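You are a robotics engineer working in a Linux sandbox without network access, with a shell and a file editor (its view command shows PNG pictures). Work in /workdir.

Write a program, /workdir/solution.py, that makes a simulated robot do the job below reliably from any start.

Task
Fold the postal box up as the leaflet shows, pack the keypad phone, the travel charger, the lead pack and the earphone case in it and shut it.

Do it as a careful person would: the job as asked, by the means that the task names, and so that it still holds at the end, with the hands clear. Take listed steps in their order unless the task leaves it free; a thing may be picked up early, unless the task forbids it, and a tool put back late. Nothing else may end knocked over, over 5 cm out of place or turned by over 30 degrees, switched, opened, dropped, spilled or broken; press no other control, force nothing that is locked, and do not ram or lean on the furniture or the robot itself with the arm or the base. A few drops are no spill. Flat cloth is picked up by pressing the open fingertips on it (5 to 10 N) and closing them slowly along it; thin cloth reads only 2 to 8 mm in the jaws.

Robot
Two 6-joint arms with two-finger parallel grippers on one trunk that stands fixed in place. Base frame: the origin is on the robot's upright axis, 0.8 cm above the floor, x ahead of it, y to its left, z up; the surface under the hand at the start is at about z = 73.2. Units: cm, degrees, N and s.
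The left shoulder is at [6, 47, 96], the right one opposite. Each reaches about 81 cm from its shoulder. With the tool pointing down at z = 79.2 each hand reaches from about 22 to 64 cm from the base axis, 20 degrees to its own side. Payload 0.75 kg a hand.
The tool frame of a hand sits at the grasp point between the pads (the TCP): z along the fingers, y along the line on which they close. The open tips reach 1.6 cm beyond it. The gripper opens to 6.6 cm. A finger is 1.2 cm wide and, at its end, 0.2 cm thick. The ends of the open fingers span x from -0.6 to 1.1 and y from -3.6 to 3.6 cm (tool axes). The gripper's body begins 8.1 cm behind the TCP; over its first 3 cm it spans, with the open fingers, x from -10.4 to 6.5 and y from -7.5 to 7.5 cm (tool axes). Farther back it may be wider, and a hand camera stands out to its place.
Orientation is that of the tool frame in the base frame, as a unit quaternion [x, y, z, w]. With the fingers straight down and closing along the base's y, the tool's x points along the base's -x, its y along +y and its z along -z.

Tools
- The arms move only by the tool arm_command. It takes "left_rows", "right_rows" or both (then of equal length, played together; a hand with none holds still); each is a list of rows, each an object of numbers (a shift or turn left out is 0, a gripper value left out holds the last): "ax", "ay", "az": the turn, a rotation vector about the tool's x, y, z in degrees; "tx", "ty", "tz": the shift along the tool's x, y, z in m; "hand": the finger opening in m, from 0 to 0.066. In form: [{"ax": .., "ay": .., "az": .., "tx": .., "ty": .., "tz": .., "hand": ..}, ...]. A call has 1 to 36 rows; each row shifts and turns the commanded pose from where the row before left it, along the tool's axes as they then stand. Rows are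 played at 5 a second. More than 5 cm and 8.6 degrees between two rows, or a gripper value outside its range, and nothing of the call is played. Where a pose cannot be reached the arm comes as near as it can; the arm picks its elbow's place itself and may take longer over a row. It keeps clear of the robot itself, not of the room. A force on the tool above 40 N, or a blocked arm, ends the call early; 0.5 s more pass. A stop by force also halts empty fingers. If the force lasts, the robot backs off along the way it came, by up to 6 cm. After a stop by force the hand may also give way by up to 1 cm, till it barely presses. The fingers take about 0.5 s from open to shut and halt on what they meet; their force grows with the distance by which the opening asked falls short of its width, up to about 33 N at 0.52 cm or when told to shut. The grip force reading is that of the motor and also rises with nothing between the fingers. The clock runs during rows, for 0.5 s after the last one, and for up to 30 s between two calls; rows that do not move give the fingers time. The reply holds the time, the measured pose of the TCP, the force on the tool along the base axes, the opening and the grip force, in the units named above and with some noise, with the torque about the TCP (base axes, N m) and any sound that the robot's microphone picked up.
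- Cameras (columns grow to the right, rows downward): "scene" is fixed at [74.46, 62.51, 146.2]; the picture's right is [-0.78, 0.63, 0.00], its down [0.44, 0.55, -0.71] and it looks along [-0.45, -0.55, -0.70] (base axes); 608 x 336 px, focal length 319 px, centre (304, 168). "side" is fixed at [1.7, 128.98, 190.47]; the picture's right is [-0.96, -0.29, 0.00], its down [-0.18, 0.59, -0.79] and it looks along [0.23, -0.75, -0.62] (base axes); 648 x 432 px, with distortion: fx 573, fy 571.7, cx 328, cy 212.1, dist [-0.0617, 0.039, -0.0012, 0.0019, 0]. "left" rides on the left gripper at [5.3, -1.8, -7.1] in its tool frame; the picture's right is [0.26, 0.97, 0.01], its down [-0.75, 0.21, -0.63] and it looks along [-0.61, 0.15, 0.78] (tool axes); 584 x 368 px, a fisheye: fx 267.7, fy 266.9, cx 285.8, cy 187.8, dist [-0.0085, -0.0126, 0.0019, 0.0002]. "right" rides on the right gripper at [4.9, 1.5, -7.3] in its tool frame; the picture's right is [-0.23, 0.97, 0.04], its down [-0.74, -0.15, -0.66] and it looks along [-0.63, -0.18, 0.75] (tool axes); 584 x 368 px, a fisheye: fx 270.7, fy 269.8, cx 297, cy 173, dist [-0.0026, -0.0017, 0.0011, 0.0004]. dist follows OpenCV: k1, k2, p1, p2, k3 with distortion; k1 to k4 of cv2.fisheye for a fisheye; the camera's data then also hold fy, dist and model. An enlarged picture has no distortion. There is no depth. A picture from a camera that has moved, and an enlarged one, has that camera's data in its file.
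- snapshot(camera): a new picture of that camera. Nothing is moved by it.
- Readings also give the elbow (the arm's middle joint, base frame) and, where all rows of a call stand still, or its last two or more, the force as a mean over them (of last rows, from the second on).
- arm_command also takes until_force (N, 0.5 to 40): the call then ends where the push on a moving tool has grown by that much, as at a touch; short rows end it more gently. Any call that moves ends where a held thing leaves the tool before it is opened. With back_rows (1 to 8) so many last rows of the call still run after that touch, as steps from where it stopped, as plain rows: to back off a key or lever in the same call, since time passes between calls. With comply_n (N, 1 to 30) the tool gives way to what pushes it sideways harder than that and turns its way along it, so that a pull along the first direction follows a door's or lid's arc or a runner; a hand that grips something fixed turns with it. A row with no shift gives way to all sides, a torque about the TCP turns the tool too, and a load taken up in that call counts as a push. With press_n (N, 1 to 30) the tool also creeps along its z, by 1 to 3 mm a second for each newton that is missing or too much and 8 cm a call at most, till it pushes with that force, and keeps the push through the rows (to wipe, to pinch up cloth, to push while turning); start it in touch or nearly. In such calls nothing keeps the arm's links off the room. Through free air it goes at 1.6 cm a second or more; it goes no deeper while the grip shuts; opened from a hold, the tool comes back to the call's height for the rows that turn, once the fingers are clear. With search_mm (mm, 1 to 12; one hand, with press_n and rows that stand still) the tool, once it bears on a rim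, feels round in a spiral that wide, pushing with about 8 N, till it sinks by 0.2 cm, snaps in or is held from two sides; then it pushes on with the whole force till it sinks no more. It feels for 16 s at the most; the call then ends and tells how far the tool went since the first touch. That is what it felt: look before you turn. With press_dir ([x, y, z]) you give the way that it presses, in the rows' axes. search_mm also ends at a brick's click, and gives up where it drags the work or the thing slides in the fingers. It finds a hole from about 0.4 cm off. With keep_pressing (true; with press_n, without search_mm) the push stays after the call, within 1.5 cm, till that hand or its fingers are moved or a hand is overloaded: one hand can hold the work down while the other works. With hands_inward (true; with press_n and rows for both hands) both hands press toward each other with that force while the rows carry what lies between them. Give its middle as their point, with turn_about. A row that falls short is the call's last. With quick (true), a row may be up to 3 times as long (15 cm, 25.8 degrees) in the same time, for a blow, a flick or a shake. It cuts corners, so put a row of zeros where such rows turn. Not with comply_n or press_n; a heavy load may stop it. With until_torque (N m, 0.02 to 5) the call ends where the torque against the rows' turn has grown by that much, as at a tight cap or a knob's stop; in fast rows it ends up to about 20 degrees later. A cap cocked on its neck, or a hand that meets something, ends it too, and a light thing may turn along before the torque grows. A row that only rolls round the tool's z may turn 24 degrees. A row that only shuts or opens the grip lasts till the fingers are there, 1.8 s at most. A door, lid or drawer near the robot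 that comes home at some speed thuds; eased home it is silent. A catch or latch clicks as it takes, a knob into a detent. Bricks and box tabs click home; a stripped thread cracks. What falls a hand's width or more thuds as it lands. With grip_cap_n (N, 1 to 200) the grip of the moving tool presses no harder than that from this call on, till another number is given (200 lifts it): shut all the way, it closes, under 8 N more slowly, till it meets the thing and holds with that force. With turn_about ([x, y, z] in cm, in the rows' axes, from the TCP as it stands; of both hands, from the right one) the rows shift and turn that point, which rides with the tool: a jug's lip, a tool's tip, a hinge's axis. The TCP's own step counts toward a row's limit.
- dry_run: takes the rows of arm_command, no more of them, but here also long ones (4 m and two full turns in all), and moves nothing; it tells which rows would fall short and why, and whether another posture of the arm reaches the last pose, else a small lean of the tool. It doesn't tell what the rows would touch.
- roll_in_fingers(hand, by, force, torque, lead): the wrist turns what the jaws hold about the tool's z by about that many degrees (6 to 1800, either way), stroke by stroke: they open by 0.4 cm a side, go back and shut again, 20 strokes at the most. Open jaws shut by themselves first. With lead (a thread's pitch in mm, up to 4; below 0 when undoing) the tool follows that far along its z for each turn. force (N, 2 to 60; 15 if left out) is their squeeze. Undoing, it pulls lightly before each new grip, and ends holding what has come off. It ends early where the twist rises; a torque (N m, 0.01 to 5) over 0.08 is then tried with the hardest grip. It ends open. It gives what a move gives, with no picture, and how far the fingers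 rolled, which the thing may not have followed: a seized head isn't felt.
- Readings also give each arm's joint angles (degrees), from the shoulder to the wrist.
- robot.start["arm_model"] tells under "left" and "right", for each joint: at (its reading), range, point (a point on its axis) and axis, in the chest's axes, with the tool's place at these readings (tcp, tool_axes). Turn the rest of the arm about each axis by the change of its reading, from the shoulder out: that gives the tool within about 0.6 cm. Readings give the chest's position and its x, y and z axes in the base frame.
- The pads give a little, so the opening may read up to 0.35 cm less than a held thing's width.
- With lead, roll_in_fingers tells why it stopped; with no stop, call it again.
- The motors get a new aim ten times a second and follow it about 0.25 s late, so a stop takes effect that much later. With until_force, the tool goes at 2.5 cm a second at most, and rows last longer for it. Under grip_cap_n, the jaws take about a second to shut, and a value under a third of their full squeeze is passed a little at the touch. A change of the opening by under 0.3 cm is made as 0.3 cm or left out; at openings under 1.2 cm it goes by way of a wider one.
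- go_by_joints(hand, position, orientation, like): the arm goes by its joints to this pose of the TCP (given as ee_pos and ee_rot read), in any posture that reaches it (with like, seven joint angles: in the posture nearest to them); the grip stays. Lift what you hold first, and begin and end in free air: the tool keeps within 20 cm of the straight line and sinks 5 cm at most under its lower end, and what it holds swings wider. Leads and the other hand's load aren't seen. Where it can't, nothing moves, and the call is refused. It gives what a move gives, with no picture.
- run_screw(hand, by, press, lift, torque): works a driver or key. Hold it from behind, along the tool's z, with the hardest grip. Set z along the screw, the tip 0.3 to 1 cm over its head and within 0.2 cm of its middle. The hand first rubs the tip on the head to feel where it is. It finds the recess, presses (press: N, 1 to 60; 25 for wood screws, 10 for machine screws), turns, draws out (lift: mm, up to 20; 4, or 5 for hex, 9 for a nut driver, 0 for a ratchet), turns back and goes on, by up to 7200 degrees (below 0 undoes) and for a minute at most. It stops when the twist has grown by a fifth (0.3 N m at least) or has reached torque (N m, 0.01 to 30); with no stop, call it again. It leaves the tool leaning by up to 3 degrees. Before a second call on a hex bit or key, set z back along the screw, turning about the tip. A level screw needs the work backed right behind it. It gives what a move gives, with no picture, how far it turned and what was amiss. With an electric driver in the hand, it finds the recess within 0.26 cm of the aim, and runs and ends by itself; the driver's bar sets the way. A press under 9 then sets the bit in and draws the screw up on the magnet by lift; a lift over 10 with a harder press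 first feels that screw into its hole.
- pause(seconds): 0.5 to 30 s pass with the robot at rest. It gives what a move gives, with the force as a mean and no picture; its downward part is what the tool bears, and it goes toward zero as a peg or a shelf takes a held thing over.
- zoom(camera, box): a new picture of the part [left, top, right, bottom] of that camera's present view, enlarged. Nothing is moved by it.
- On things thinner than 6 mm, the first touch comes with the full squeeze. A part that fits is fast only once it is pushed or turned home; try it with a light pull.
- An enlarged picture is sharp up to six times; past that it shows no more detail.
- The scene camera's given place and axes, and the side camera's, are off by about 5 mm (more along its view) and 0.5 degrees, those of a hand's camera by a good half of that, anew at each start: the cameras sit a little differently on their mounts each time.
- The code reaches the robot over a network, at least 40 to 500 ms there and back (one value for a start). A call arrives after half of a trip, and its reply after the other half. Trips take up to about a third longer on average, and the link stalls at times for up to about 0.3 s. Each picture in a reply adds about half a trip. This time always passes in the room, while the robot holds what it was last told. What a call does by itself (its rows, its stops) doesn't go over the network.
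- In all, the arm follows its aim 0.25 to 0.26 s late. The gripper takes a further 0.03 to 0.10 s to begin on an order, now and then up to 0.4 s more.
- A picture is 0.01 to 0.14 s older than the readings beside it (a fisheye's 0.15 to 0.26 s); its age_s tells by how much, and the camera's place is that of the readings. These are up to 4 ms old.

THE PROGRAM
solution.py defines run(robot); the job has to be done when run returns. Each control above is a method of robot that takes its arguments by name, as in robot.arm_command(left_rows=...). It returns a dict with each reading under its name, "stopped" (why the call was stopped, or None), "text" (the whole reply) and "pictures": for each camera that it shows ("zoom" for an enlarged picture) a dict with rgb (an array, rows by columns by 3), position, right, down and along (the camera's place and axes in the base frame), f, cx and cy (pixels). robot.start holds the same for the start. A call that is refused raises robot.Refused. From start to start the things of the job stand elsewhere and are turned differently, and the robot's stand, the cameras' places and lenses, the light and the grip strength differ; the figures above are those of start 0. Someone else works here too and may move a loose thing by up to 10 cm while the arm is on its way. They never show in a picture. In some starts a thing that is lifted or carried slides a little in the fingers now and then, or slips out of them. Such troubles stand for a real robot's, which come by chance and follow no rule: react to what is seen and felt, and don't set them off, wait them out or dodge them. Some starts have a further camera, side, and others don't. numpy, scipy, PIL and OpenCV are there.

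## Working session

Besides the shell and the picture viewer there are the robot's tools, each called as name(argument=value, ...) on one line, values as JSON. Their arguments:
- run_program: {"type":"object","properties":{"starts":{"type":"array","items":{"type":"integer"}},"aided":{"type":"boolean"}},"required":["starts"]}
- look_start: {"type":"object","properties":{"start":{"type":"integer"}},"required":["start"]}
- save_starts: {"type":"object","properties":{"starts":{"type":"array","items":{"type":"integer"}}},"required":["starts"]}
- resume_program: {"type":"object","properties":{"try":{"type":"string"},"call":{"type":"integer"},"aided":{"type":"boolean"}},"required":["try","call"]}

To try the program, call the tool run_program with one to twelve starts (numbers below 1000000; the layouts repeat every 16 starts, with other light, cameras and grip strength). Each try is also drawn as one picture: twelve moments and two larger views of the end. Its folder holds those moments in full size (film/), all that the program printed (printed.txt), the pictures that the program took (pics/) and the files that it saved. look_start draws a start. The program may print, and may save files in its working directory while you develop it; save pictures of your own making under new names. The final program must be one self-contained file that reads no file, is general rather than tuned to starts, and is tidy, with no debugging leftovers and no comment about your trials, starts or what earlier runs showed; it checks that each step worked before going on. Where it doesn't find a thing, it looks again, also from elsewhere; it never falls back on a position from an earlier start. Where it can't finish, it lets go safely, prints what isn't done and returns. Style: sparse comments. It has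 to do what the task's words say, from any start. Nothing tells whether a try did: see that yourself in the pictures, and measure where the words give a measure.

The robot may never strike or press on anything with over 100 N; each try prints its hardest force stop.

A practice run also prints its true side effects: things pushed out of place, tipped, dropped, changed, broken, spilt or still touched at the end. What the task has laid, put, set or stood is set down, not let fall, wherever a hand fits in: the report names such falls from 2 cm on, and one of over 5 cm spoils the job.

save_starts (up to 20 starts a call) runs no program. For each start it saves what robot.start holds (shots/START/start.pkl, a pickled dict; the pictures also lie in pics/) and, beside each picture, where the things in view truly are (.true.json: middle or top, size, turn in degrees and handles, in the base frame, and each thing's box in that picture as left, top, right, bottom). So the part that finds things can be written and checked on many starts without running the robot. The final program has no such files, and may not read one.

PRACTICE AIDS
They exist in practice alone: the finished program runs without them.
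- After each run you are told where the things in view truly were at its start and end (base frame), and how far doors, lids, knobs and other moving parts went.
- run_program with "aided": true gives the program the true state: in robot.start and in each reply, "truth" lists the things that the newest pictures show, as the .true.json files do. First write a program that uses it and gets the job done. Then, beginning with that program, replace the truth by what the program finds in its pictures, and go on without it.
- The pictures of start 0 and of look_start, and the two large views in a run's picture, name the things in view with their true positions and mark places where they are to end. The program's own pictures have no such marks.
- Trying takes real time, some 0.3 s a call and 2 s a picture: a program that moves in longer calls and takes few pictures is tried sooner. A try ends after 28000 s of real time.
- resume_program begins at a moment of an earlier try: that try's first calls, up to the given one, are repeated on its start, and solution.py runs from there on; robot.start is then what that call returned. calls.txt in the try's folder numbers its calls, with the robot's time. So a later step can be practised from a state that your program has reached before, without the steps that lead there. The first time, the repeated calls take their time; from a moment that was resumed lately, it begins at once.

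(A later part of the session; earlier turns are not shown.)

View /tmp/m_scene.png

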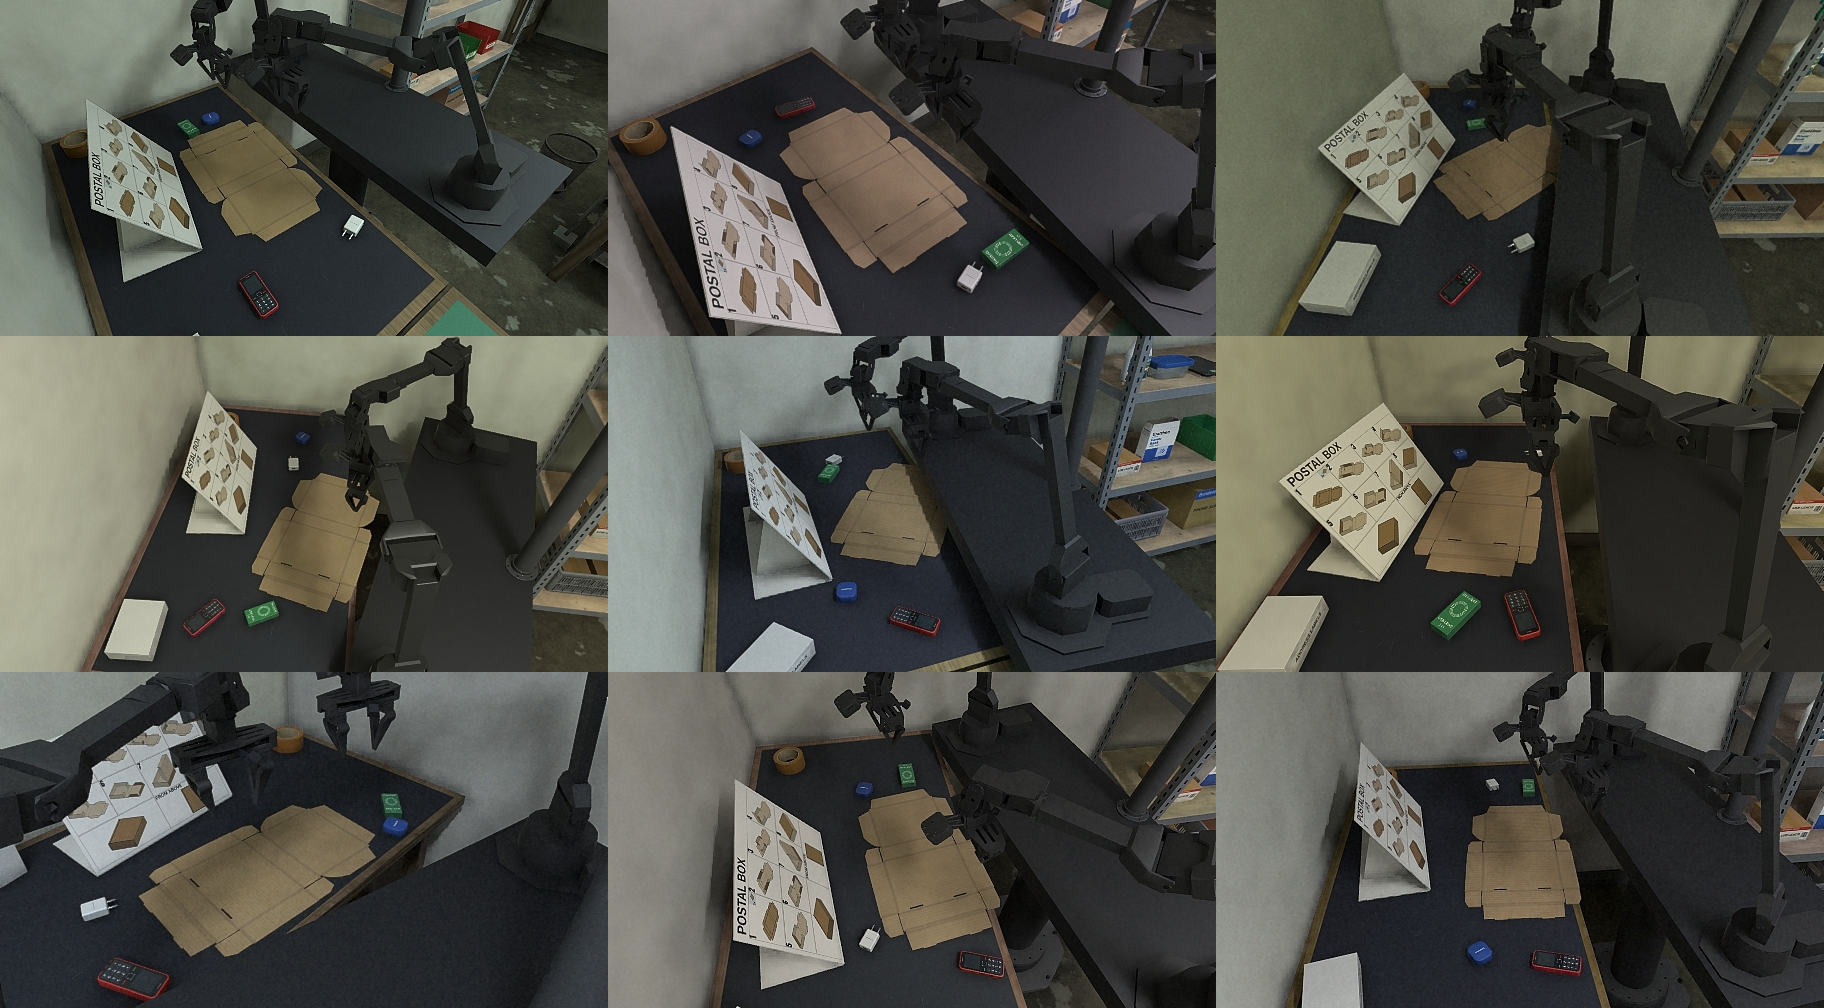

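View /tmp/m_side.png

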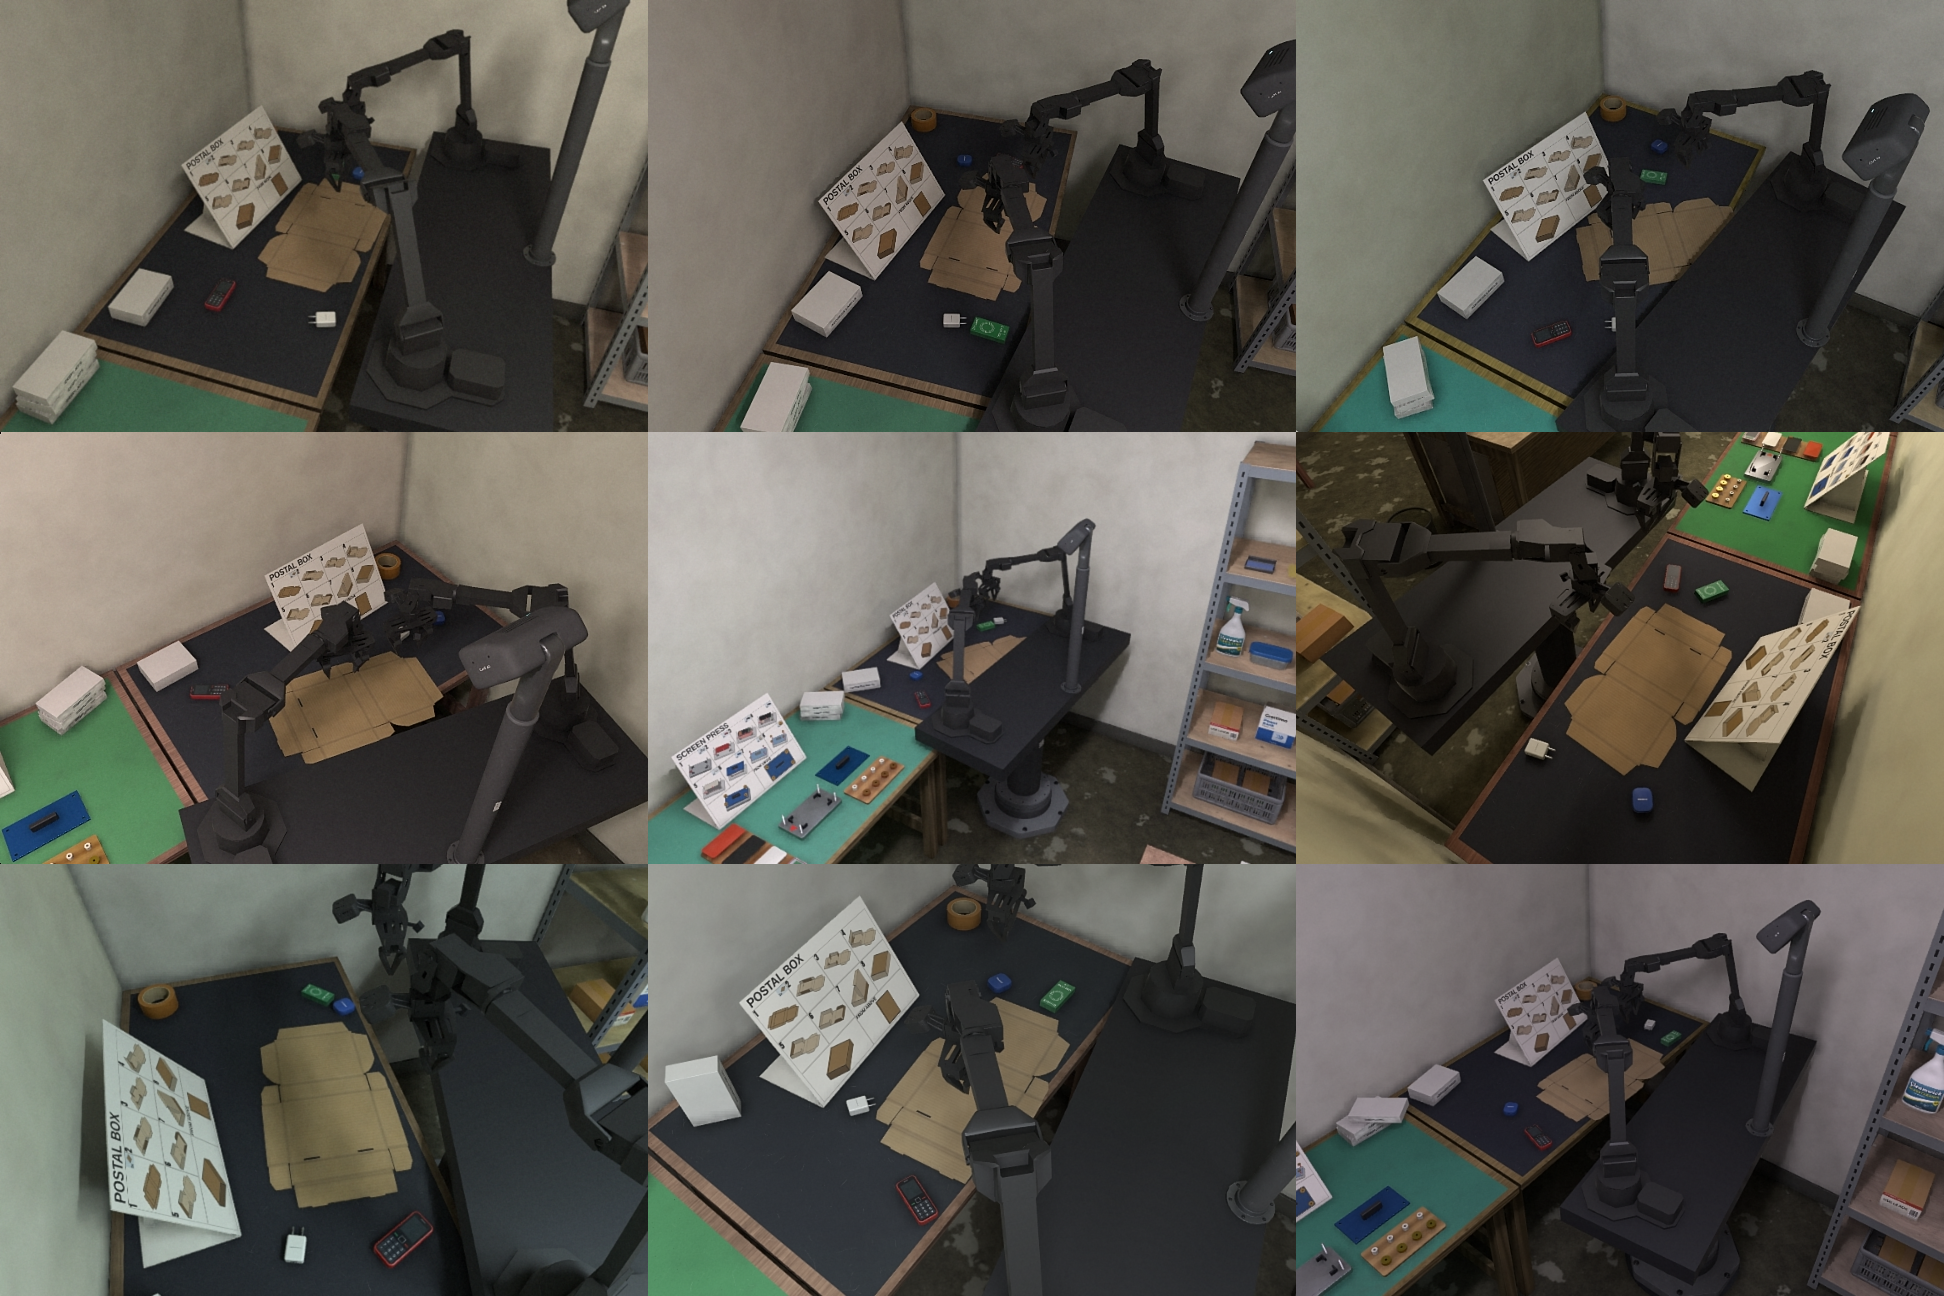

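View /tmp/m_left.png

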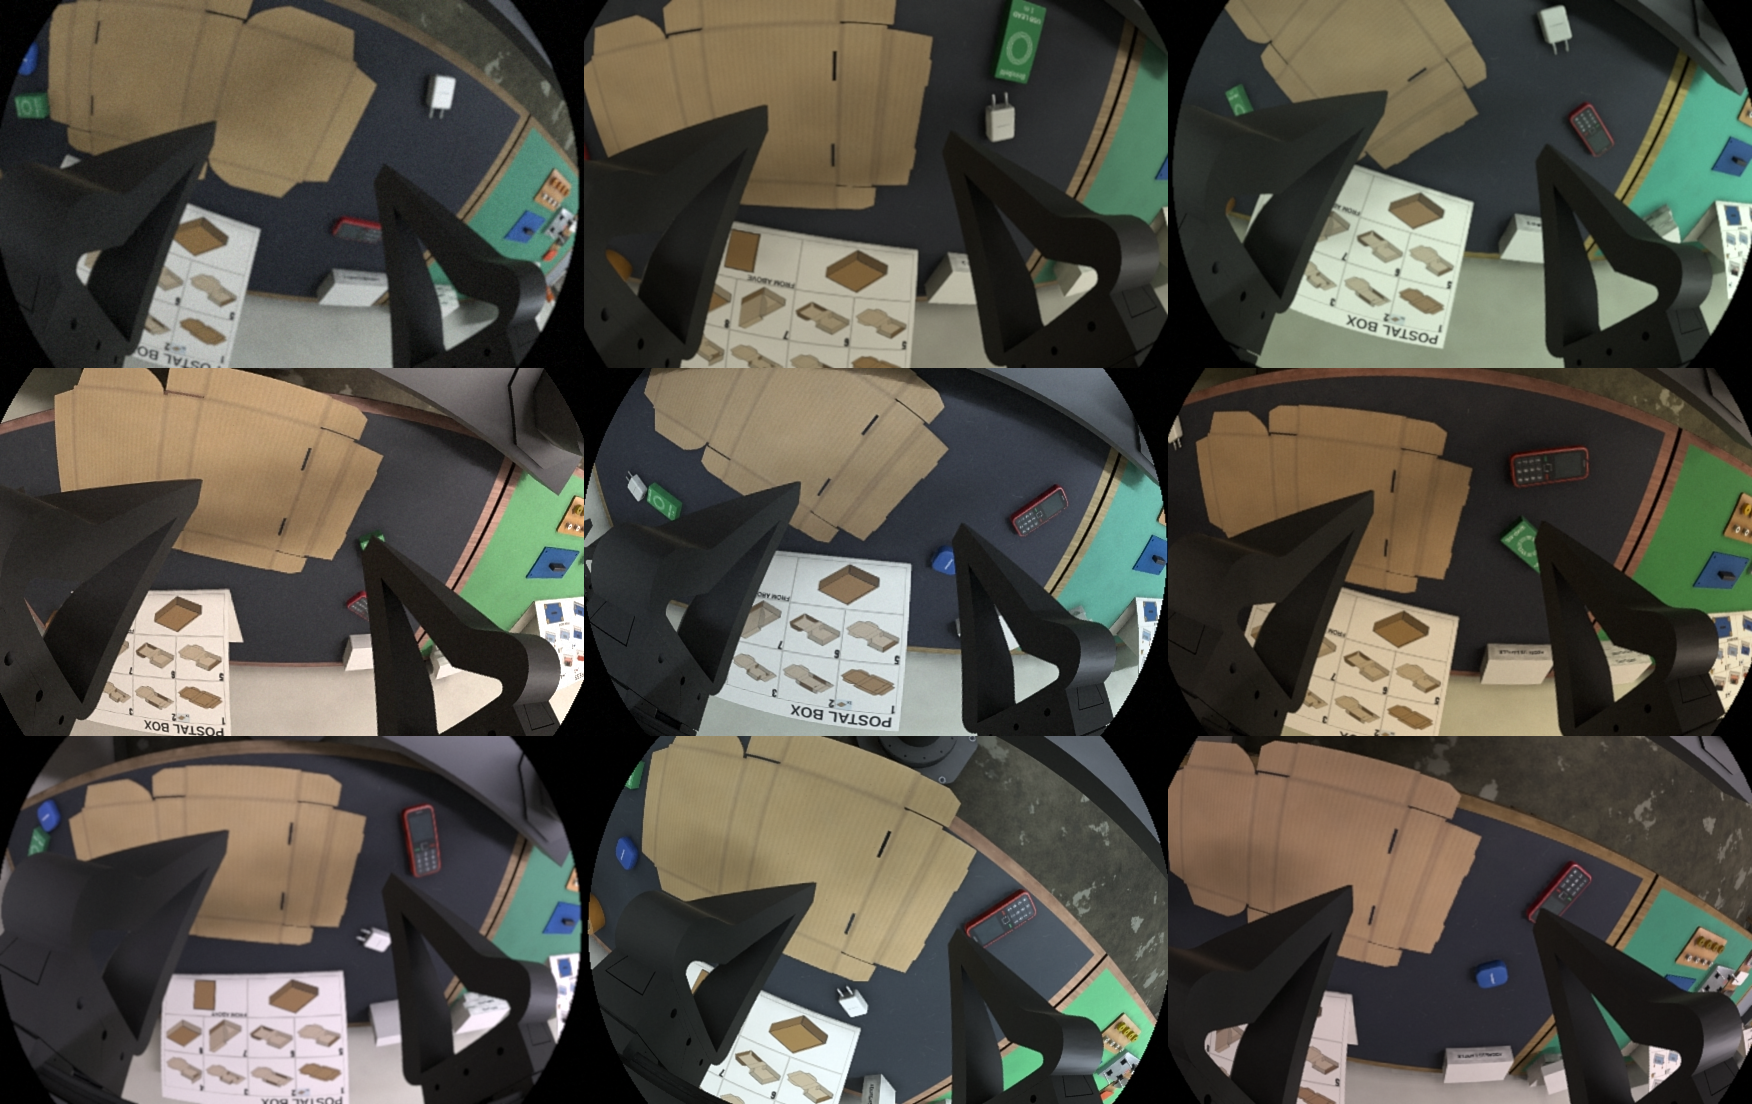

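```bash
cd /workdir; python3 -c "
import importlib.metadata as m
print(sorted((d.metadata['Name'],d.version) for d in m.distributions()))"
```

```text
[('PyOpenGL', '3.1.10'), ('absl-py', '2.2.2'), ('etils', '1.12.0'), ('fsspec', '2024.12.0'), ('glfw', '2.10.0'), ('importlib_resources', '6.4.4'), ('mujoco', '3.10.0'), ('numpy', '2.3.5'), ('opencv-python-headless', '4.12.0.88'), ('pillow', '12.3.0'), ('scipy', '1.16.1'), ('typing_extensions', '4.15.0'), ('zipp', '3.21.0')]
```

```bash
cd /workdir; cat > solution.py <<'E'
import numpy as np, json, pickle
from PIL import Image
def run(robot):
    print(json.dumps(robot.start.get('truth')))
    print([m for m in dir(robot) if not m.startswith('_')])
    n=0
    for cam,box in [('right',[270,165,500,368]),('right',[280,230,380,310]),('right',[360,230,460,310]),('right',[280,295,380,368]),('right',[360,295,460,368]),('side',[175,100,305,255]),('left',[130,195,270,368]),('scene',[80,95,210,255])]:
        r=robot.zoom(camera=cam,box=box)
        p=r['pictures']['zoom']
        print({k:(v if k!='rgb' else v.shape) for k,v in p.items()}, r.get('clock'), list(r.keys()))
        Image.fromarray(p['rgb']).save(f'z{n}.png'); n+=1
    r=robot.arm_command(left_rows=[{'tz':-0.01}])
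    print(r['text'], list(r.keys()), list(r['pictures']))
    print(json.dumps(r.get('truth')))
    r=robot.pause(seconds=0.5)
    print(r['text'], list(r.keys()), list(r['pictures']))
    r=robot.snapshot(camera='left')
    print(r['text'], list(r.keys()), list(r['pictures']))
    r=robot.dry_run(left_rows=[{'tz':-0.01},{'tx':-0.6}])
    print(r['text'], list(r.keys()), list(r['pictures']))
E
```

```text
(no output)
```

run_program(starts=[0], aided=true)

```text
start 0: the program ran to its end; ended at 6 s after 12 calls; force stops 0; side effects: none; picture: runs/002_start0/film.png
truly, at the start (base frame, cm): postal box middle [42.2, -13.6, 73.3], turned -3.0 degrees; keypad phone middle [62.6, 30.7, 74.0], turned 178.0 degrees; postal box inside top [42.3, -13.4, 73.5], turned -3.0 degrees; travel charger middle [32.8, 31.3, 74.2], turned -72.0 degrees; lead pack middle [48.9, -38.0, 74.2], turned -176.0 degrees; earphone case middle [39.4, -38.6, 74.2], turned 81.0 degrees; postal box front wall middle [41.6, -24.7, 73.3], turned to -0.0 degrees (shut 90.0, open 0.0); postal box wall top middle [41.5, -27.5, 73.3], turned to -0.0 degrees (shut 90.0, open 0.0); postal box inner wall middle [41.3, -30.2, 73.3], turned to -0.0 degrees (shut 90.0, open 0.0); postal box left front ear middle [28.0, -24.1, 73.3], turned to -0.0 degrees (shut 90.0, open 0.0); postal box left side middle [28.6, -12.8, 73.3], turned to 0.0 degrees (shut 90.0, open 0.0); postal box right front ear middle [55.2, -25.6, 73.3], turned to -0.0 degrees (shut 90.0, open 0.0); postal box left lid wing middle [30.9, 9.1, 73.3], turned to 0.0 degrees (shut 90.0, open 0.0); postal box lid middle [43.5, 8.1, 73.3], turned to 0.0 degrees (shut 90.0, open 0.0); postal box right side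 middle [55.8, -14.4, 73.3], turned to 0.0 degrees (shut 90.0, open 0.0); postal box left back ear middle [29.3, -1.8, 73.3], turned to 0.0 degrees (shut 90.0, open 0.0)
truly, at the end (base frame, cm): postal box middle [42.2, -13.6, 73.3], turned -3.0 degrees; keypad phone middle [62.6, 30.7, 74.0], turned 178.0 degrees; postal box inside top [42.3, -13.4, 73.5], turned -3.0 degrees; travel charger middle [32.8, 31.3, 74.2], turned -72.0 degrees; lead pack middle [48.9, -38.0, 74.2], turned -176.0 degrees; earphone case middle [39.4, -38.6, 74.2], turned 81.0 degrees; postal box front wall middle [41.6, -24.7, 73.3], turned to -0.0 degrees (shut 90.0, open 0.0); postal box wall top middle [41.5, -27.5, 73.3], turned to -0.0 degrees (shut 90.0, open 0.0); postal box inner wall middle [41.3, -30.2, 73.3], turned to -0.0 degrees (shut 90.0, open 0.0); postal box left front ear middle [28.0, -24.1, 73.3], turned to -0.0 degrees (shut 90.0, open 0.0); postal box left side middle [28.6, -12.8, 73.3], turned to 0.0 degrees (shut 90.0, open 0.0); postal box right front ear middle [55.2, -25.6, 73.3], turned to -0.0 degrees (shut 90.0, open 0.0); postal box left lid wing middle [30.9, 9.1, 73.3], turned to 0.0 degrees (shut 90.0, open 0.0); postal box right side middle [55.8, -14.4, 73.3], turned to 0.0 degrees (shut 90.0, open 0.0); postal box lid middle [43.5, 8.1, 73.3], turned to 0.0 degrees (shut 90.0, open 0.0); postal box left back ear middle [29.3, -1.8, 73.3], turned to 0.0 degrees (shut 90.0, open 0.0)
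truly, parts that move: postal box front wall turns from 90 (shut) to 0 (open) degrees: -0 at the start, -0 to -0 on the way, -0 at the end; postal box wall top turns from 90 (shut) to 0 (open) degrees: -0 at the start, -0 to -0 on the way, -0 at the end; postal box inner wall turns from 90 (shut) to 0 (open) degrees: -0 at the start, -0 to -0 on the way, -0 at the end; postal box left front ear turns from 90 (shut) to 0 (open) degrees: -0 at the start, -0 to -0 on the way, -0 at the end; postal box left side turns from 90 (shut) to 0 (open) degrees: 0 at the start, 0 to 0 on the way, 0 at the end; postal box right front ear turns from 90 (shut) to 0 (open) degrees: -0 at the start, -0 to -0 on the way, -0 at the end; postal box left lid wing turns from 90 (shut) to 0 (open) degrees: 0 at the start, 0 to 0 on the way, 0 at the end; postal box lid turns from 90 (shut) to 0 (open) degrees: 0 at the start, 0 to 0 on the way, 0 at the end
": [31.1, -13.0, 73.3], "now": 0.0, "shut_open": [90.0, 0.0]}, {"name": "postal box right front ear", "centre": [55.2, -25.6, 73.3], "handles": [[54.6, -27.9, 73.3]], "moves": "turns", "axis": [-1.0, 0.06, 0.0], "pivot": [55.4, -22.7, 73.3], "now": -0.0, "shut_open": [90.0, 0.0]}, {"name": "postal box left lid wing", "centre": [30.9, 9.1, 73.3], "handles": [[29.6, 10.3, 73.3]], "moves": "turns", "axis": [0.06, 1.0, 0.0], "pivot": [32.8, 8.7, 73.3], "now": 0.0, "shut_open": [90.0, 0.0]}, {"name": "postal box right side", "centre": [55.8, -14.4, 73.3], "moves": "turns", "axis": [-0.06, -1.0, 0.0], "pivot": [53.4, -14.2, 73.3], "now": 0.0, "shut_open": [90.0, 0.0]}, {"name": "postal box lid", "centre": [43.5, 8.1, 73.3], "moves": "turns", "axis": [1.0, -0.06, 0.0], "pivot": [43.0, -0.1, 73.3], "now": 0.0, "shut_open": [90.0, 0.0]}, {"name": "postal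 box left back ear", "centre": [29.3, -1.8, 73.3], "handles": [[30.4, 0.3, 73.3]], "moves": "turns", "axis": [1.0, -0.06, 0.0], "pivot": [29.1, -4.5, 73.3], "now": 0.0, "shut_open": [90.0, 0.0]}]
clock: 5.7
left_ee_pos: [34.66, 6.44, 103.32]
left_ee_rot: [0.003, 1.0, 0.011, -0.007]
left_force: [-7.8, 10.6, -5.9]
left_mean force: [-7.37, 11.1, -6.1]
left_moment: [-0.07, -0.07, 0.04]
left_grip_width: 6.6
left_finger_force: 0.1
left_joint angles: [54.7, 30.9, 0.0, 50.2, 0.0, 100.3, 54.4]
left_elbow: [17.91, 30.18, 118.7]
right_ee_pos: [38.69, -24.93, 96.19]
right_ee_rot: [-0.002, 1.0, -0.008, -0.01]
right_force: [-4.9, -2.6, -1.3]
right_mean force: [-4.13, -3.18, -1.32]
right_moment: [0.11, -0.04, 0.04]
right_grip_width: 6.6
right_finger_force: 0.0
right_joint angles: [34.1, 10.1, 0.0, 96.1, -0.1, 75.3, 33.8]
right_elbow: [15.18, -40.79, 124.51]
chest position: [-0.01, -0.0, 96.01]
chest axes: [[1.0, 0.0, 0.0], [0.0, 1.0, 0.0], [0.0, 0.0, 1.0]] ['stopped', 'text', 'clock', 'left_ee_pos', 'left_ee_rot', 'left_force', 'left_mean force', 'left_moment', 'left_grip_width', 'left_finger_force', 'left_joint angles', 'left_elbow', 'right_ee_pos', 'right_ee_rot', 'right_force', 'right_mean force', 'right_moment', 'right_grip_width', 'right_finger_force', 'right_joint angles', 'right_elbow', 'chest position', 'chest axes', 'truth', 'pictures'] []
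taken ['stopped', 'text', 'taken', 'truth', 'pictures'] ['left']
left hand would fall short: row 2 (row 2: the arm is stretched; short by 54.9 cm and 0.0 degrees; no clear posture reaches the last pose from here) ['stopped', 'text', 'left hand would fall short', 'truth', 'pictures'] []
```

```bash
cd /workdir; ls -R runs/002_start0; cut -c1-600 runs/002_start0/printed.txt | head -50; cat runs/002_start0/calls.txt
```

```text
runs/002_start0:
calls.txt
film
film.png
pics
printed.txt
solution.py
z0.png
z1.png
z2.png
z3.png
z4.png
z5.png
z6.png
z7.png

runs/002_start0/film:
00_0s.png
01_0s.png
02_0s.png
03_6s.png
04_6s.png
05_6s.png
06_6s.png
07_6s.png
08_6s.png
09_6s.png
10_6s.png
11_6s.png

runs/002_start0/pics:
000_left.json
000_left.png
000_right.json
000_right.png
000_scene.json
000_scene.png
000_side.json
000_side.png
001_zoom.json
001_zoom.png
002_zoom.json
002_zoom.png
003_zoom.json
003_zoom.png
004_zoom.json
004_zoom.png
005_zoom.json
005_zoom.png
006_zoom.json
006_zoom.png
007_zoom.json
007_zoom.png
008_zoom.json
008_zoom.png
012_left.json
012_left.png
[{"name": "postal box", "centre": [42.2, -13.6, 73.3], "size": [22.3, 17.3, 0.3], "yaw": -3.0, "tilt": 0, "foot_top_z": [73.2, 73.5]}, {"name": "keypad phone", "centre": [62.6, 30.7, 74.0], "size": [4.6, 10.8, 1.6], "yaw": 178.0, "tilt": 0, "foot_top_z": [73.2, 74.8]}, {"name": "postal box inside", "top": [42.3, -13.4, 73.5], "size": [19.6, 13.6], "yaw": -3.0}, {"name": "travel charger", "centre": [32.8, 31.3, 74.2], "size": [3.9, 7.2, 2.0], "yaw": -72.0, "tilt": 0, "foot_top_z": [73.2, 75.2]}, {"name": "lead pack", "centre": [48.9, -38.0, 74.2], "size": [4.2, 9.0, 2.1], "yaw": -176.0, "tilt":
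['Refused', 'start']
{'position': array([ 33.88, -23.36, 103.59]), 'right': array([ 0.2258,  0.9725, -0.056 ]), 'down': array([ 0.7488, -0.1365,  0.6486]), 'along': array([ 0.6231, -0.1885, -0.7591]), 'f': 428.8, 'cx': 52.3, 'cy': 43.7, 'age_s': 0.219, 'rgb': (584, 584, 3)} None ['stopped', 'text', '1.58 times; it has an f, cx and cy of its own', 'truth', 'pictures']
{'position': array([ 33.82, -23.42, 103.61]), 'right': array([ 0.2252,  0.9725, -0.0593]), 'down': array([ 0.7498, -0.1341,  0.6479]), 'along': array([ 0.6222, -0.1904, -0.7594]), 'f': 1397.1, 'cx': 96.0, 'cy': -262.0, 'age_s': 0.223, 'rgb': (584, 584, 3)} None ['stopped', 'text', '5.16 times; it has an f, cx and cy of its own', 'truth', 'pictures']
{'position': array([ 33.82, -23.42, 103.61]), 'right': array([ 0.2252,  0.9725, -0.0593]), 'down': array([ 0.7498, -0.1341,  0.6479]), 'along': array([ 0.6222, -0.1904, -0.7594]), 'f': 1102.9, 'cx': -266.0, 'cy': -187.0, 'age_s': 0.221, 'rgb': (584, 584, 3)} None ['stopped', 'text', '4.07 times; it has an f, cx and cy of its own', 'truth', 'pictures']
{'position': array([ 33.82, -23.42, 103.61]), 'right': array([ 0.2252,  0.9725, -0.0593]), 'down': array([ 0.7498, -0.1341,  0.6479]), 'along': array([ 0.6222, -0.1904, -0.7594]), 'f': 1247.1, 'cx': 95.7, 'cy': -587.1, 'age_s': 0.205, 'rgb': (584, 584, 3)} None ['stopped', 'text', '4.61 times; it has an f, cx and cy of its own', 'truth', 'pictures']
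{'position': array([ 33.82, -23.42, 103.61]), 'right': array([ 0.2252,  0.9725, -0.0593]), 'down': array([ 0.7498, -0.1341,  0.6479]), 'along': array([ 0.6222, -0.1904, -0.7594]), 'f': 931.1, 'cx': -237.8, 'cy': -432.4, 'age_s': 0.2, 'rgb': (584, 584, 3)} None ['stopped', 'text', '3.44 times; it has an f, cx and cy of its own', 'truth', 'pictures']
{'position': array([  1.7 , 128.98, 190.47]), 'right': array([-0.9569, -0.2906,  0.    ]), 'down': array([-0.179 ,  0.5895, -0.7877]), 'along': array([ 0.2289, -0.7537, -0.616 ]), 'f': 1598.7, 'cx': 571.1, 'cy': 315.4, 'age_s': 0.096, 'rgb': (436, 648, 3)} None ['stopped', 'text', '2.79 times; it has an f, cx and cy of its own', 'truth', 'pictures']
{'position': array([ 29.44,   4.45, 109.53]), 'right': array([-0.2555,  0.9668,  0.008 ]), 'down': array([0.758 , 0.1951, 0.6223]), 'along': array([ 0.6001,  0.165 , -0.7827]), 'f': 623.9, 'cx': 569.3, 'cy': -17.0, 'age_s': 0.23, 'rgb': (584, 584, 3)} None ['stopped', 'text', '2.33 times; it has an f, cx and cy of its own', 'truth', 'pictures']
{'position': array([ 74.46,  62.51, 146.2 ]), 'right': array([-0.7784,  0.6278,  0.    ]), 'down': array([ 0.4417,  0.5476, -0.7107]), 'along': array([-0.4462, -0.5532, -0.7035]), 'f': 670.6, 'cx': 637.9, 'cy': 153.3, 'age_s': 0.092, 'rgb': (336, 608, 3)} None ['stopped', 'text', '2.10 times; it has an f, cx and cy of its own', 'truth', 'pictures']
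clock: 4.5
left_ee_pos: [34.67, 6.43, 103.3]
left_ee_rot: [0.003, 1.0, 0.011, -0.007]
left_force: [-7.3, 9.5, -6.0]
left_moment: [-0.08, -0.1, 0.07]
left_grip_width: 6.6
left_finger_force: 0.0
left_joint angles: [54.7, 30.9, 0.0, 50.2, 0.0, 100.3, 54.4]
left_elbow: [17.91, 30.18, 118.7]
right_ee_pos: [38.69, -24.93, 96.19]
right_ee_rot: [-0.002, 1.0, -0.008, -0.01]
right_force: [-3.8, -3.2, -1.5]
right_moment: [0.16, -0.09, 0.03]
right_grip_width: 6.6
right_finger_force: 0.0
right_joint angles: [34.1, 10.1, 0.0, 96.1, -0.1, 75.3, 33.8]
right_elbow: [15.18, -40.79, 124.51]
left joints allow a turn about the tool's z of: [230.0, -120.0]
chest position: [-0.01, -0.0, 96.01]
chest axes: [[1.0, 0.0, 0.0], [0.0, 1.0, 0.0], [0.0, 0.0, 1.0]] ['stopped', 'text', 'clock', 'left_ee_pos', 'left_ee_rot', 'left_force', 'left_moment', 'left_grip_width', 'left_finger_force', 'left_joint angles', 'left_elbow', 'right_ee_pos', 'right_ee_rot', 'right_force', 'right_moment', 'right_grip_width', 'right_finger_force', 'right_joint angles', 'right_elbow', "left joints allow a turn about the tool's z of", 'chest position', 'chest axes', 'truth', 'pictures'] []
[{"name": "postal box", "centre": [42.2, -13.6, 73.3], "size": [22.3, 17.3, 0.3], "yaw": -3.0, "tilt": 0, "foot_top_z": [73.2, 73.5]}, {"name": "keypad phone", "centre": [62.6, 30.7, 74.0], "size": [4.6, 10.8, 1.6], "yaw": 178.0, "tilt": 0, "foot_top_z": [73.2, 74.8]}, {"name": "postal box inside", "top": [42.3, -13.4, 73.5], "size": [19.6, 13.6], "yaw": -3.0}, {"name": "travel charger", "centre": [32.8, 31.3, 74.2], "size": [3.9, 7.2, 2.0], "yaw": -72.0, "tilt": 0, "foot_top_z": [73.2, 75.2]}, {"name": "lead pack", "centre": [48.9, -38.0, 74.2], "size": [4.2, 9.0, 2.1], "yaw": -176.0, "tilt":
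clock: 5.7
left_ee_pos: [34.66, 6.44, 103.32]
left_ee_rot: [0.003, 1.0, 0.011, -0.007]
left_force: [-7.8, 10.6, -5.9]
left_mean force: [-7.37, 11.1, -6.1]
left_moment: [-0.07, -0.07, 0.04]
left_grip_width: 6.6
left_finger_force: 0.1
left_joint angles: [54.7, 30.9, 0.0, 50.2, 0.0, 100.3, 54.4]
left_elbow: [17.91, 30.18, 118.7]
right_ee_pos: [38.69, -24.93, 96.19]
right_ee_rot: [-0.002, 1.0, -0.008, -0.01]
right_force: [-4.9, -2.6, -1.3]
right_mean force: [-4.13, -3.18, -1.32]
right_moment: [0.11, -0.04, 0.04]
right_grip_width: 6.6
right_finger_force: 0.0
right_joint angles: [34.1, 10.1, 0.0, 96.1, -0.1, 75.3, 33.8]
right_elbow: [15.18, -40.79, 124.51]
1 0.1 s zoom
2 0.6 s zoom
3 1.0 s zoom
4 1.5 s zoom
5 1.9 s zoom
6 2.4 s zoom
7 2.8 s zoom
8 3.4 s zoom
9 4.5 s arm_command
10 5.7 s pause
11 5.8 s snapshot
12 6.1 s dry_run
```

View /workdir/runs/002_start0/film.png

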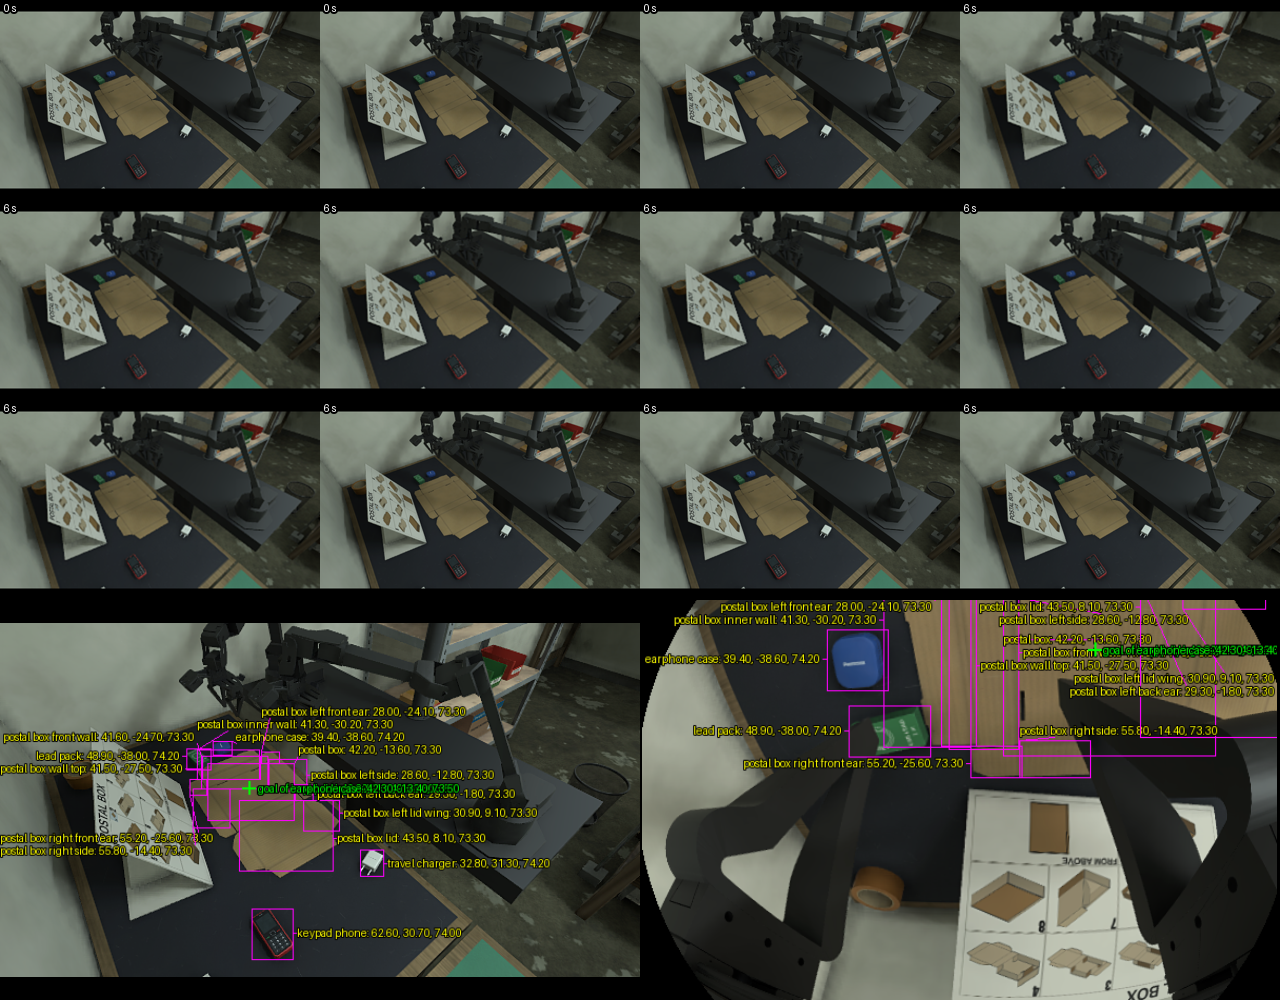

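```bash
cd /workdir; cat > solution.py <<'E'
import numpy as np, json, pickle
from PIL import Image
def run(robot):
    n=0
    for cam,box in [('left',[155,230,355,368])]+[('left',[160+i*46-4,y,160+i*46+52,y+46]) for y in (310,272) for i in (3,2,1,0)]+[('left',[265,232,325,282]),('left',[175,232,235,282])]:
        r=robot.zoom(camera=cam,box=box)
        p=r['pictures']['zoom']
        Image.fromarray(p['rgb']).rotate(180).save(f'z{n}.png'); n+=1
E
```

```text
(no output)
```

run_program(starts=[6])

```text
start 6: the program ran to its end; ended at 5 s after 11 calls; force stops 0; side effects: none; picture: runs/003_start6/film.png
truly, at the start (base frame, cm): postal box middle [42.6, 4.8, 75.0], turned -170.0 degrees; keypad phone middle [28.9, 32.0, 75.7], turned 128.0 degrees; postal box inside top [42.6, 4.6, 75.1], turned -170.0 degrees; travel charger middle [50.0, 32.9, 75.8], turned 174.0 degrees; lead pack middle [46.4, -41.3, 75.8], turned -123.0 degrees; earphone case middle [38.7, -36.0, 75.8], turned -59.0 degrees; postal box right front ear middle [27.2, 13.6, 75.0], turned to -0.0 degrees (shut 90.0, open 0.0); postal box right lid wing middle [33.9, -19.1, 75.0], turned to 0.0 degrees (shut 90.0, open 0.0); postal box right side middle [29.1, 2.5, 75.0], turned to 0.0 degrees (shut 90.0, open 0.0); postal box right back ear middle [31.0, -8.4, 75.0], turned to 0.0 degrees (shut 90.0, open 0.0); postal box front wall middle [40.7, 15.7, 75.0], turned to -0.0 degrees (shut 90.0, open 0.0); postal box wall top middle [40.2, 18.5, 75.0], turned to -0.0 degrees (shut 90.0, open 0.0); postal box lid middle [46.2, -16.6, 75.0], turned to 0.0 degrees (shut 90.0, open 0.0); postal box inner wall middle [39.7, 21.2, 75.0], turned to -0.0 degrees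 (shut 90.0, open 0.0); postal box back wall middle [44.4, -6.2, 75.0], turned to -0.0 degrees (shut 90.0, open 0.0); postal box lid flap middle [48.0, -26.6, 75.0], turned to 0.0 degrees (shut 90.0, open 0.0)
truly, at the end (base frame, cm): postal box middle [42.6, 4.8, 75.0], turned -170.0 degrees; keypad phone middle [28.9, 32.0, 75.7], turned 128.0 degrees; postal box inside top [42.6, 4.6, 75.1], turned -170.0 degrees; travel charger middle [50.0, 32.9, 75.8], turned 174.0 degrees; lead pack middle [46.4, -41.3, 75.8], turned -123.0 degrees; earphone case middle [38.7, -36.0, 75.8], turned -59.0 degrees; postal box right front ear middle [27.2, 13.6, 75.0], turned to -0.0 degrees (shut 90.0, open 0.0); postal box right lid wing middle [33.9, -19.1, 75.0], turned to 0.0 degrees (shut 90.0, open 0.0); postal box right side middle [29.1, 2.5, 75.0], turned to 0.0 degrees (shut 90.0, open 0.0); postal box right back ear middle [31.0, -8.4, 75.0], turned to 0.0 degrees (shut 90.0, open 0.0); postal box front wall middle [40.7, 15.7, 75.0], turned to -0.0 degrees (shut 90.0, open 0.0); postal box wall top middle [40.2, 18.5, 75.0], turned to -0.0 degrees (shut 90.0, open 0.0); postal box lid middle [46.2, -16.6, 75.0], turned to 0.0 degrees (shut 90.0, open 0.0); postal box inner wall middle [39.7, 21.2, 75.0], turned to -0.0 degrees (shut 90.0, open 0.0); postal box back wall middle [44.4, -6.2, 75.0], turned to -0.0 degrees (shut 90.0, open 0.0); postal box lid flap middle [48.0, -26.6, 75.0], turned to 0.0 degrees (shut 90.0, open 0.0)
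truly, parts that move: postal box right front ear turns from 90 (shut) to 0 (open) degrees: -0 at the start, -0 to -0 on the way, -0 at the end; postal box right lid wing turns from 90 (shut) to 0 (open) degrees: 0 at the start, 0 to 0 on the way, 0 at the end; postal box right side turns from 90 (shut) to 0 (open) degrees: 0 at the start, 0 to 0 on the way, 0 at the end; postal box right back ear turns from 90 (shut) to 0 (open) degrees: 0 at the start, 0 to 0 on the way, 0 at the end; postal box front wall turns from 90 (shut) to 0 (open) degrees: -0 at the start, -0 to -0 on the way, -0 at the end; postal box wall top turns from 90 (shut) to 0 (open) degrees: -0 at the start, -0 to -0 on the way, -0 at the end; postal box lid turns from 90 (shut) to 0 (open) degrees: 0 at the start, 0 to 0 on the way, 0 at the end; postal box inner wall turns from 90 (shut) to 0 (open) degrees: -0 at the start, -0 to -0 on the way, -0 at the end
```

```bash
cd /workdir; cat > mont.py <<'E'
import sys
from PIL import Image, ImageDraw
def mont(files,out,cols=3,w=None,labels=True):
    ims=[Image.open(f).convert('RGB') for f in files]
    if w: ims=[i.resize((w,int(i.height*w/i.width)),Image.LANCZOS) for i in ims]
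    W=max(i.width for i in ims);H=max(i.height for i in ims)
    rows=(len(ims)+cols-1)//cols
    m=Image.new('RGB',(W*cols,H*rows))
    d=ImageDraw.Draw(m)
    for k,i in enumerate(ims):
        m.paste(i,(W*(k%cols),H*(k//cols)))
        if labels: d.text((W*(k%cols)+3,H*(k//cols)+3),files[k].split('/')[-1],fill=(255,255,0))
    m.save(out)
if __name__=='__main__':
    mont(sys.argv[4:],sys.argv[1],int(sys.argv[2]),int(sys.argv[3]) or None)
E
D=$(ls -d runs/*|tail -1); python3 mont.py /tmp/a.png 4 480 $D/z{1,2,3,4,5,6,7,8,9,10,0}.png
```

```text
(no output)
```

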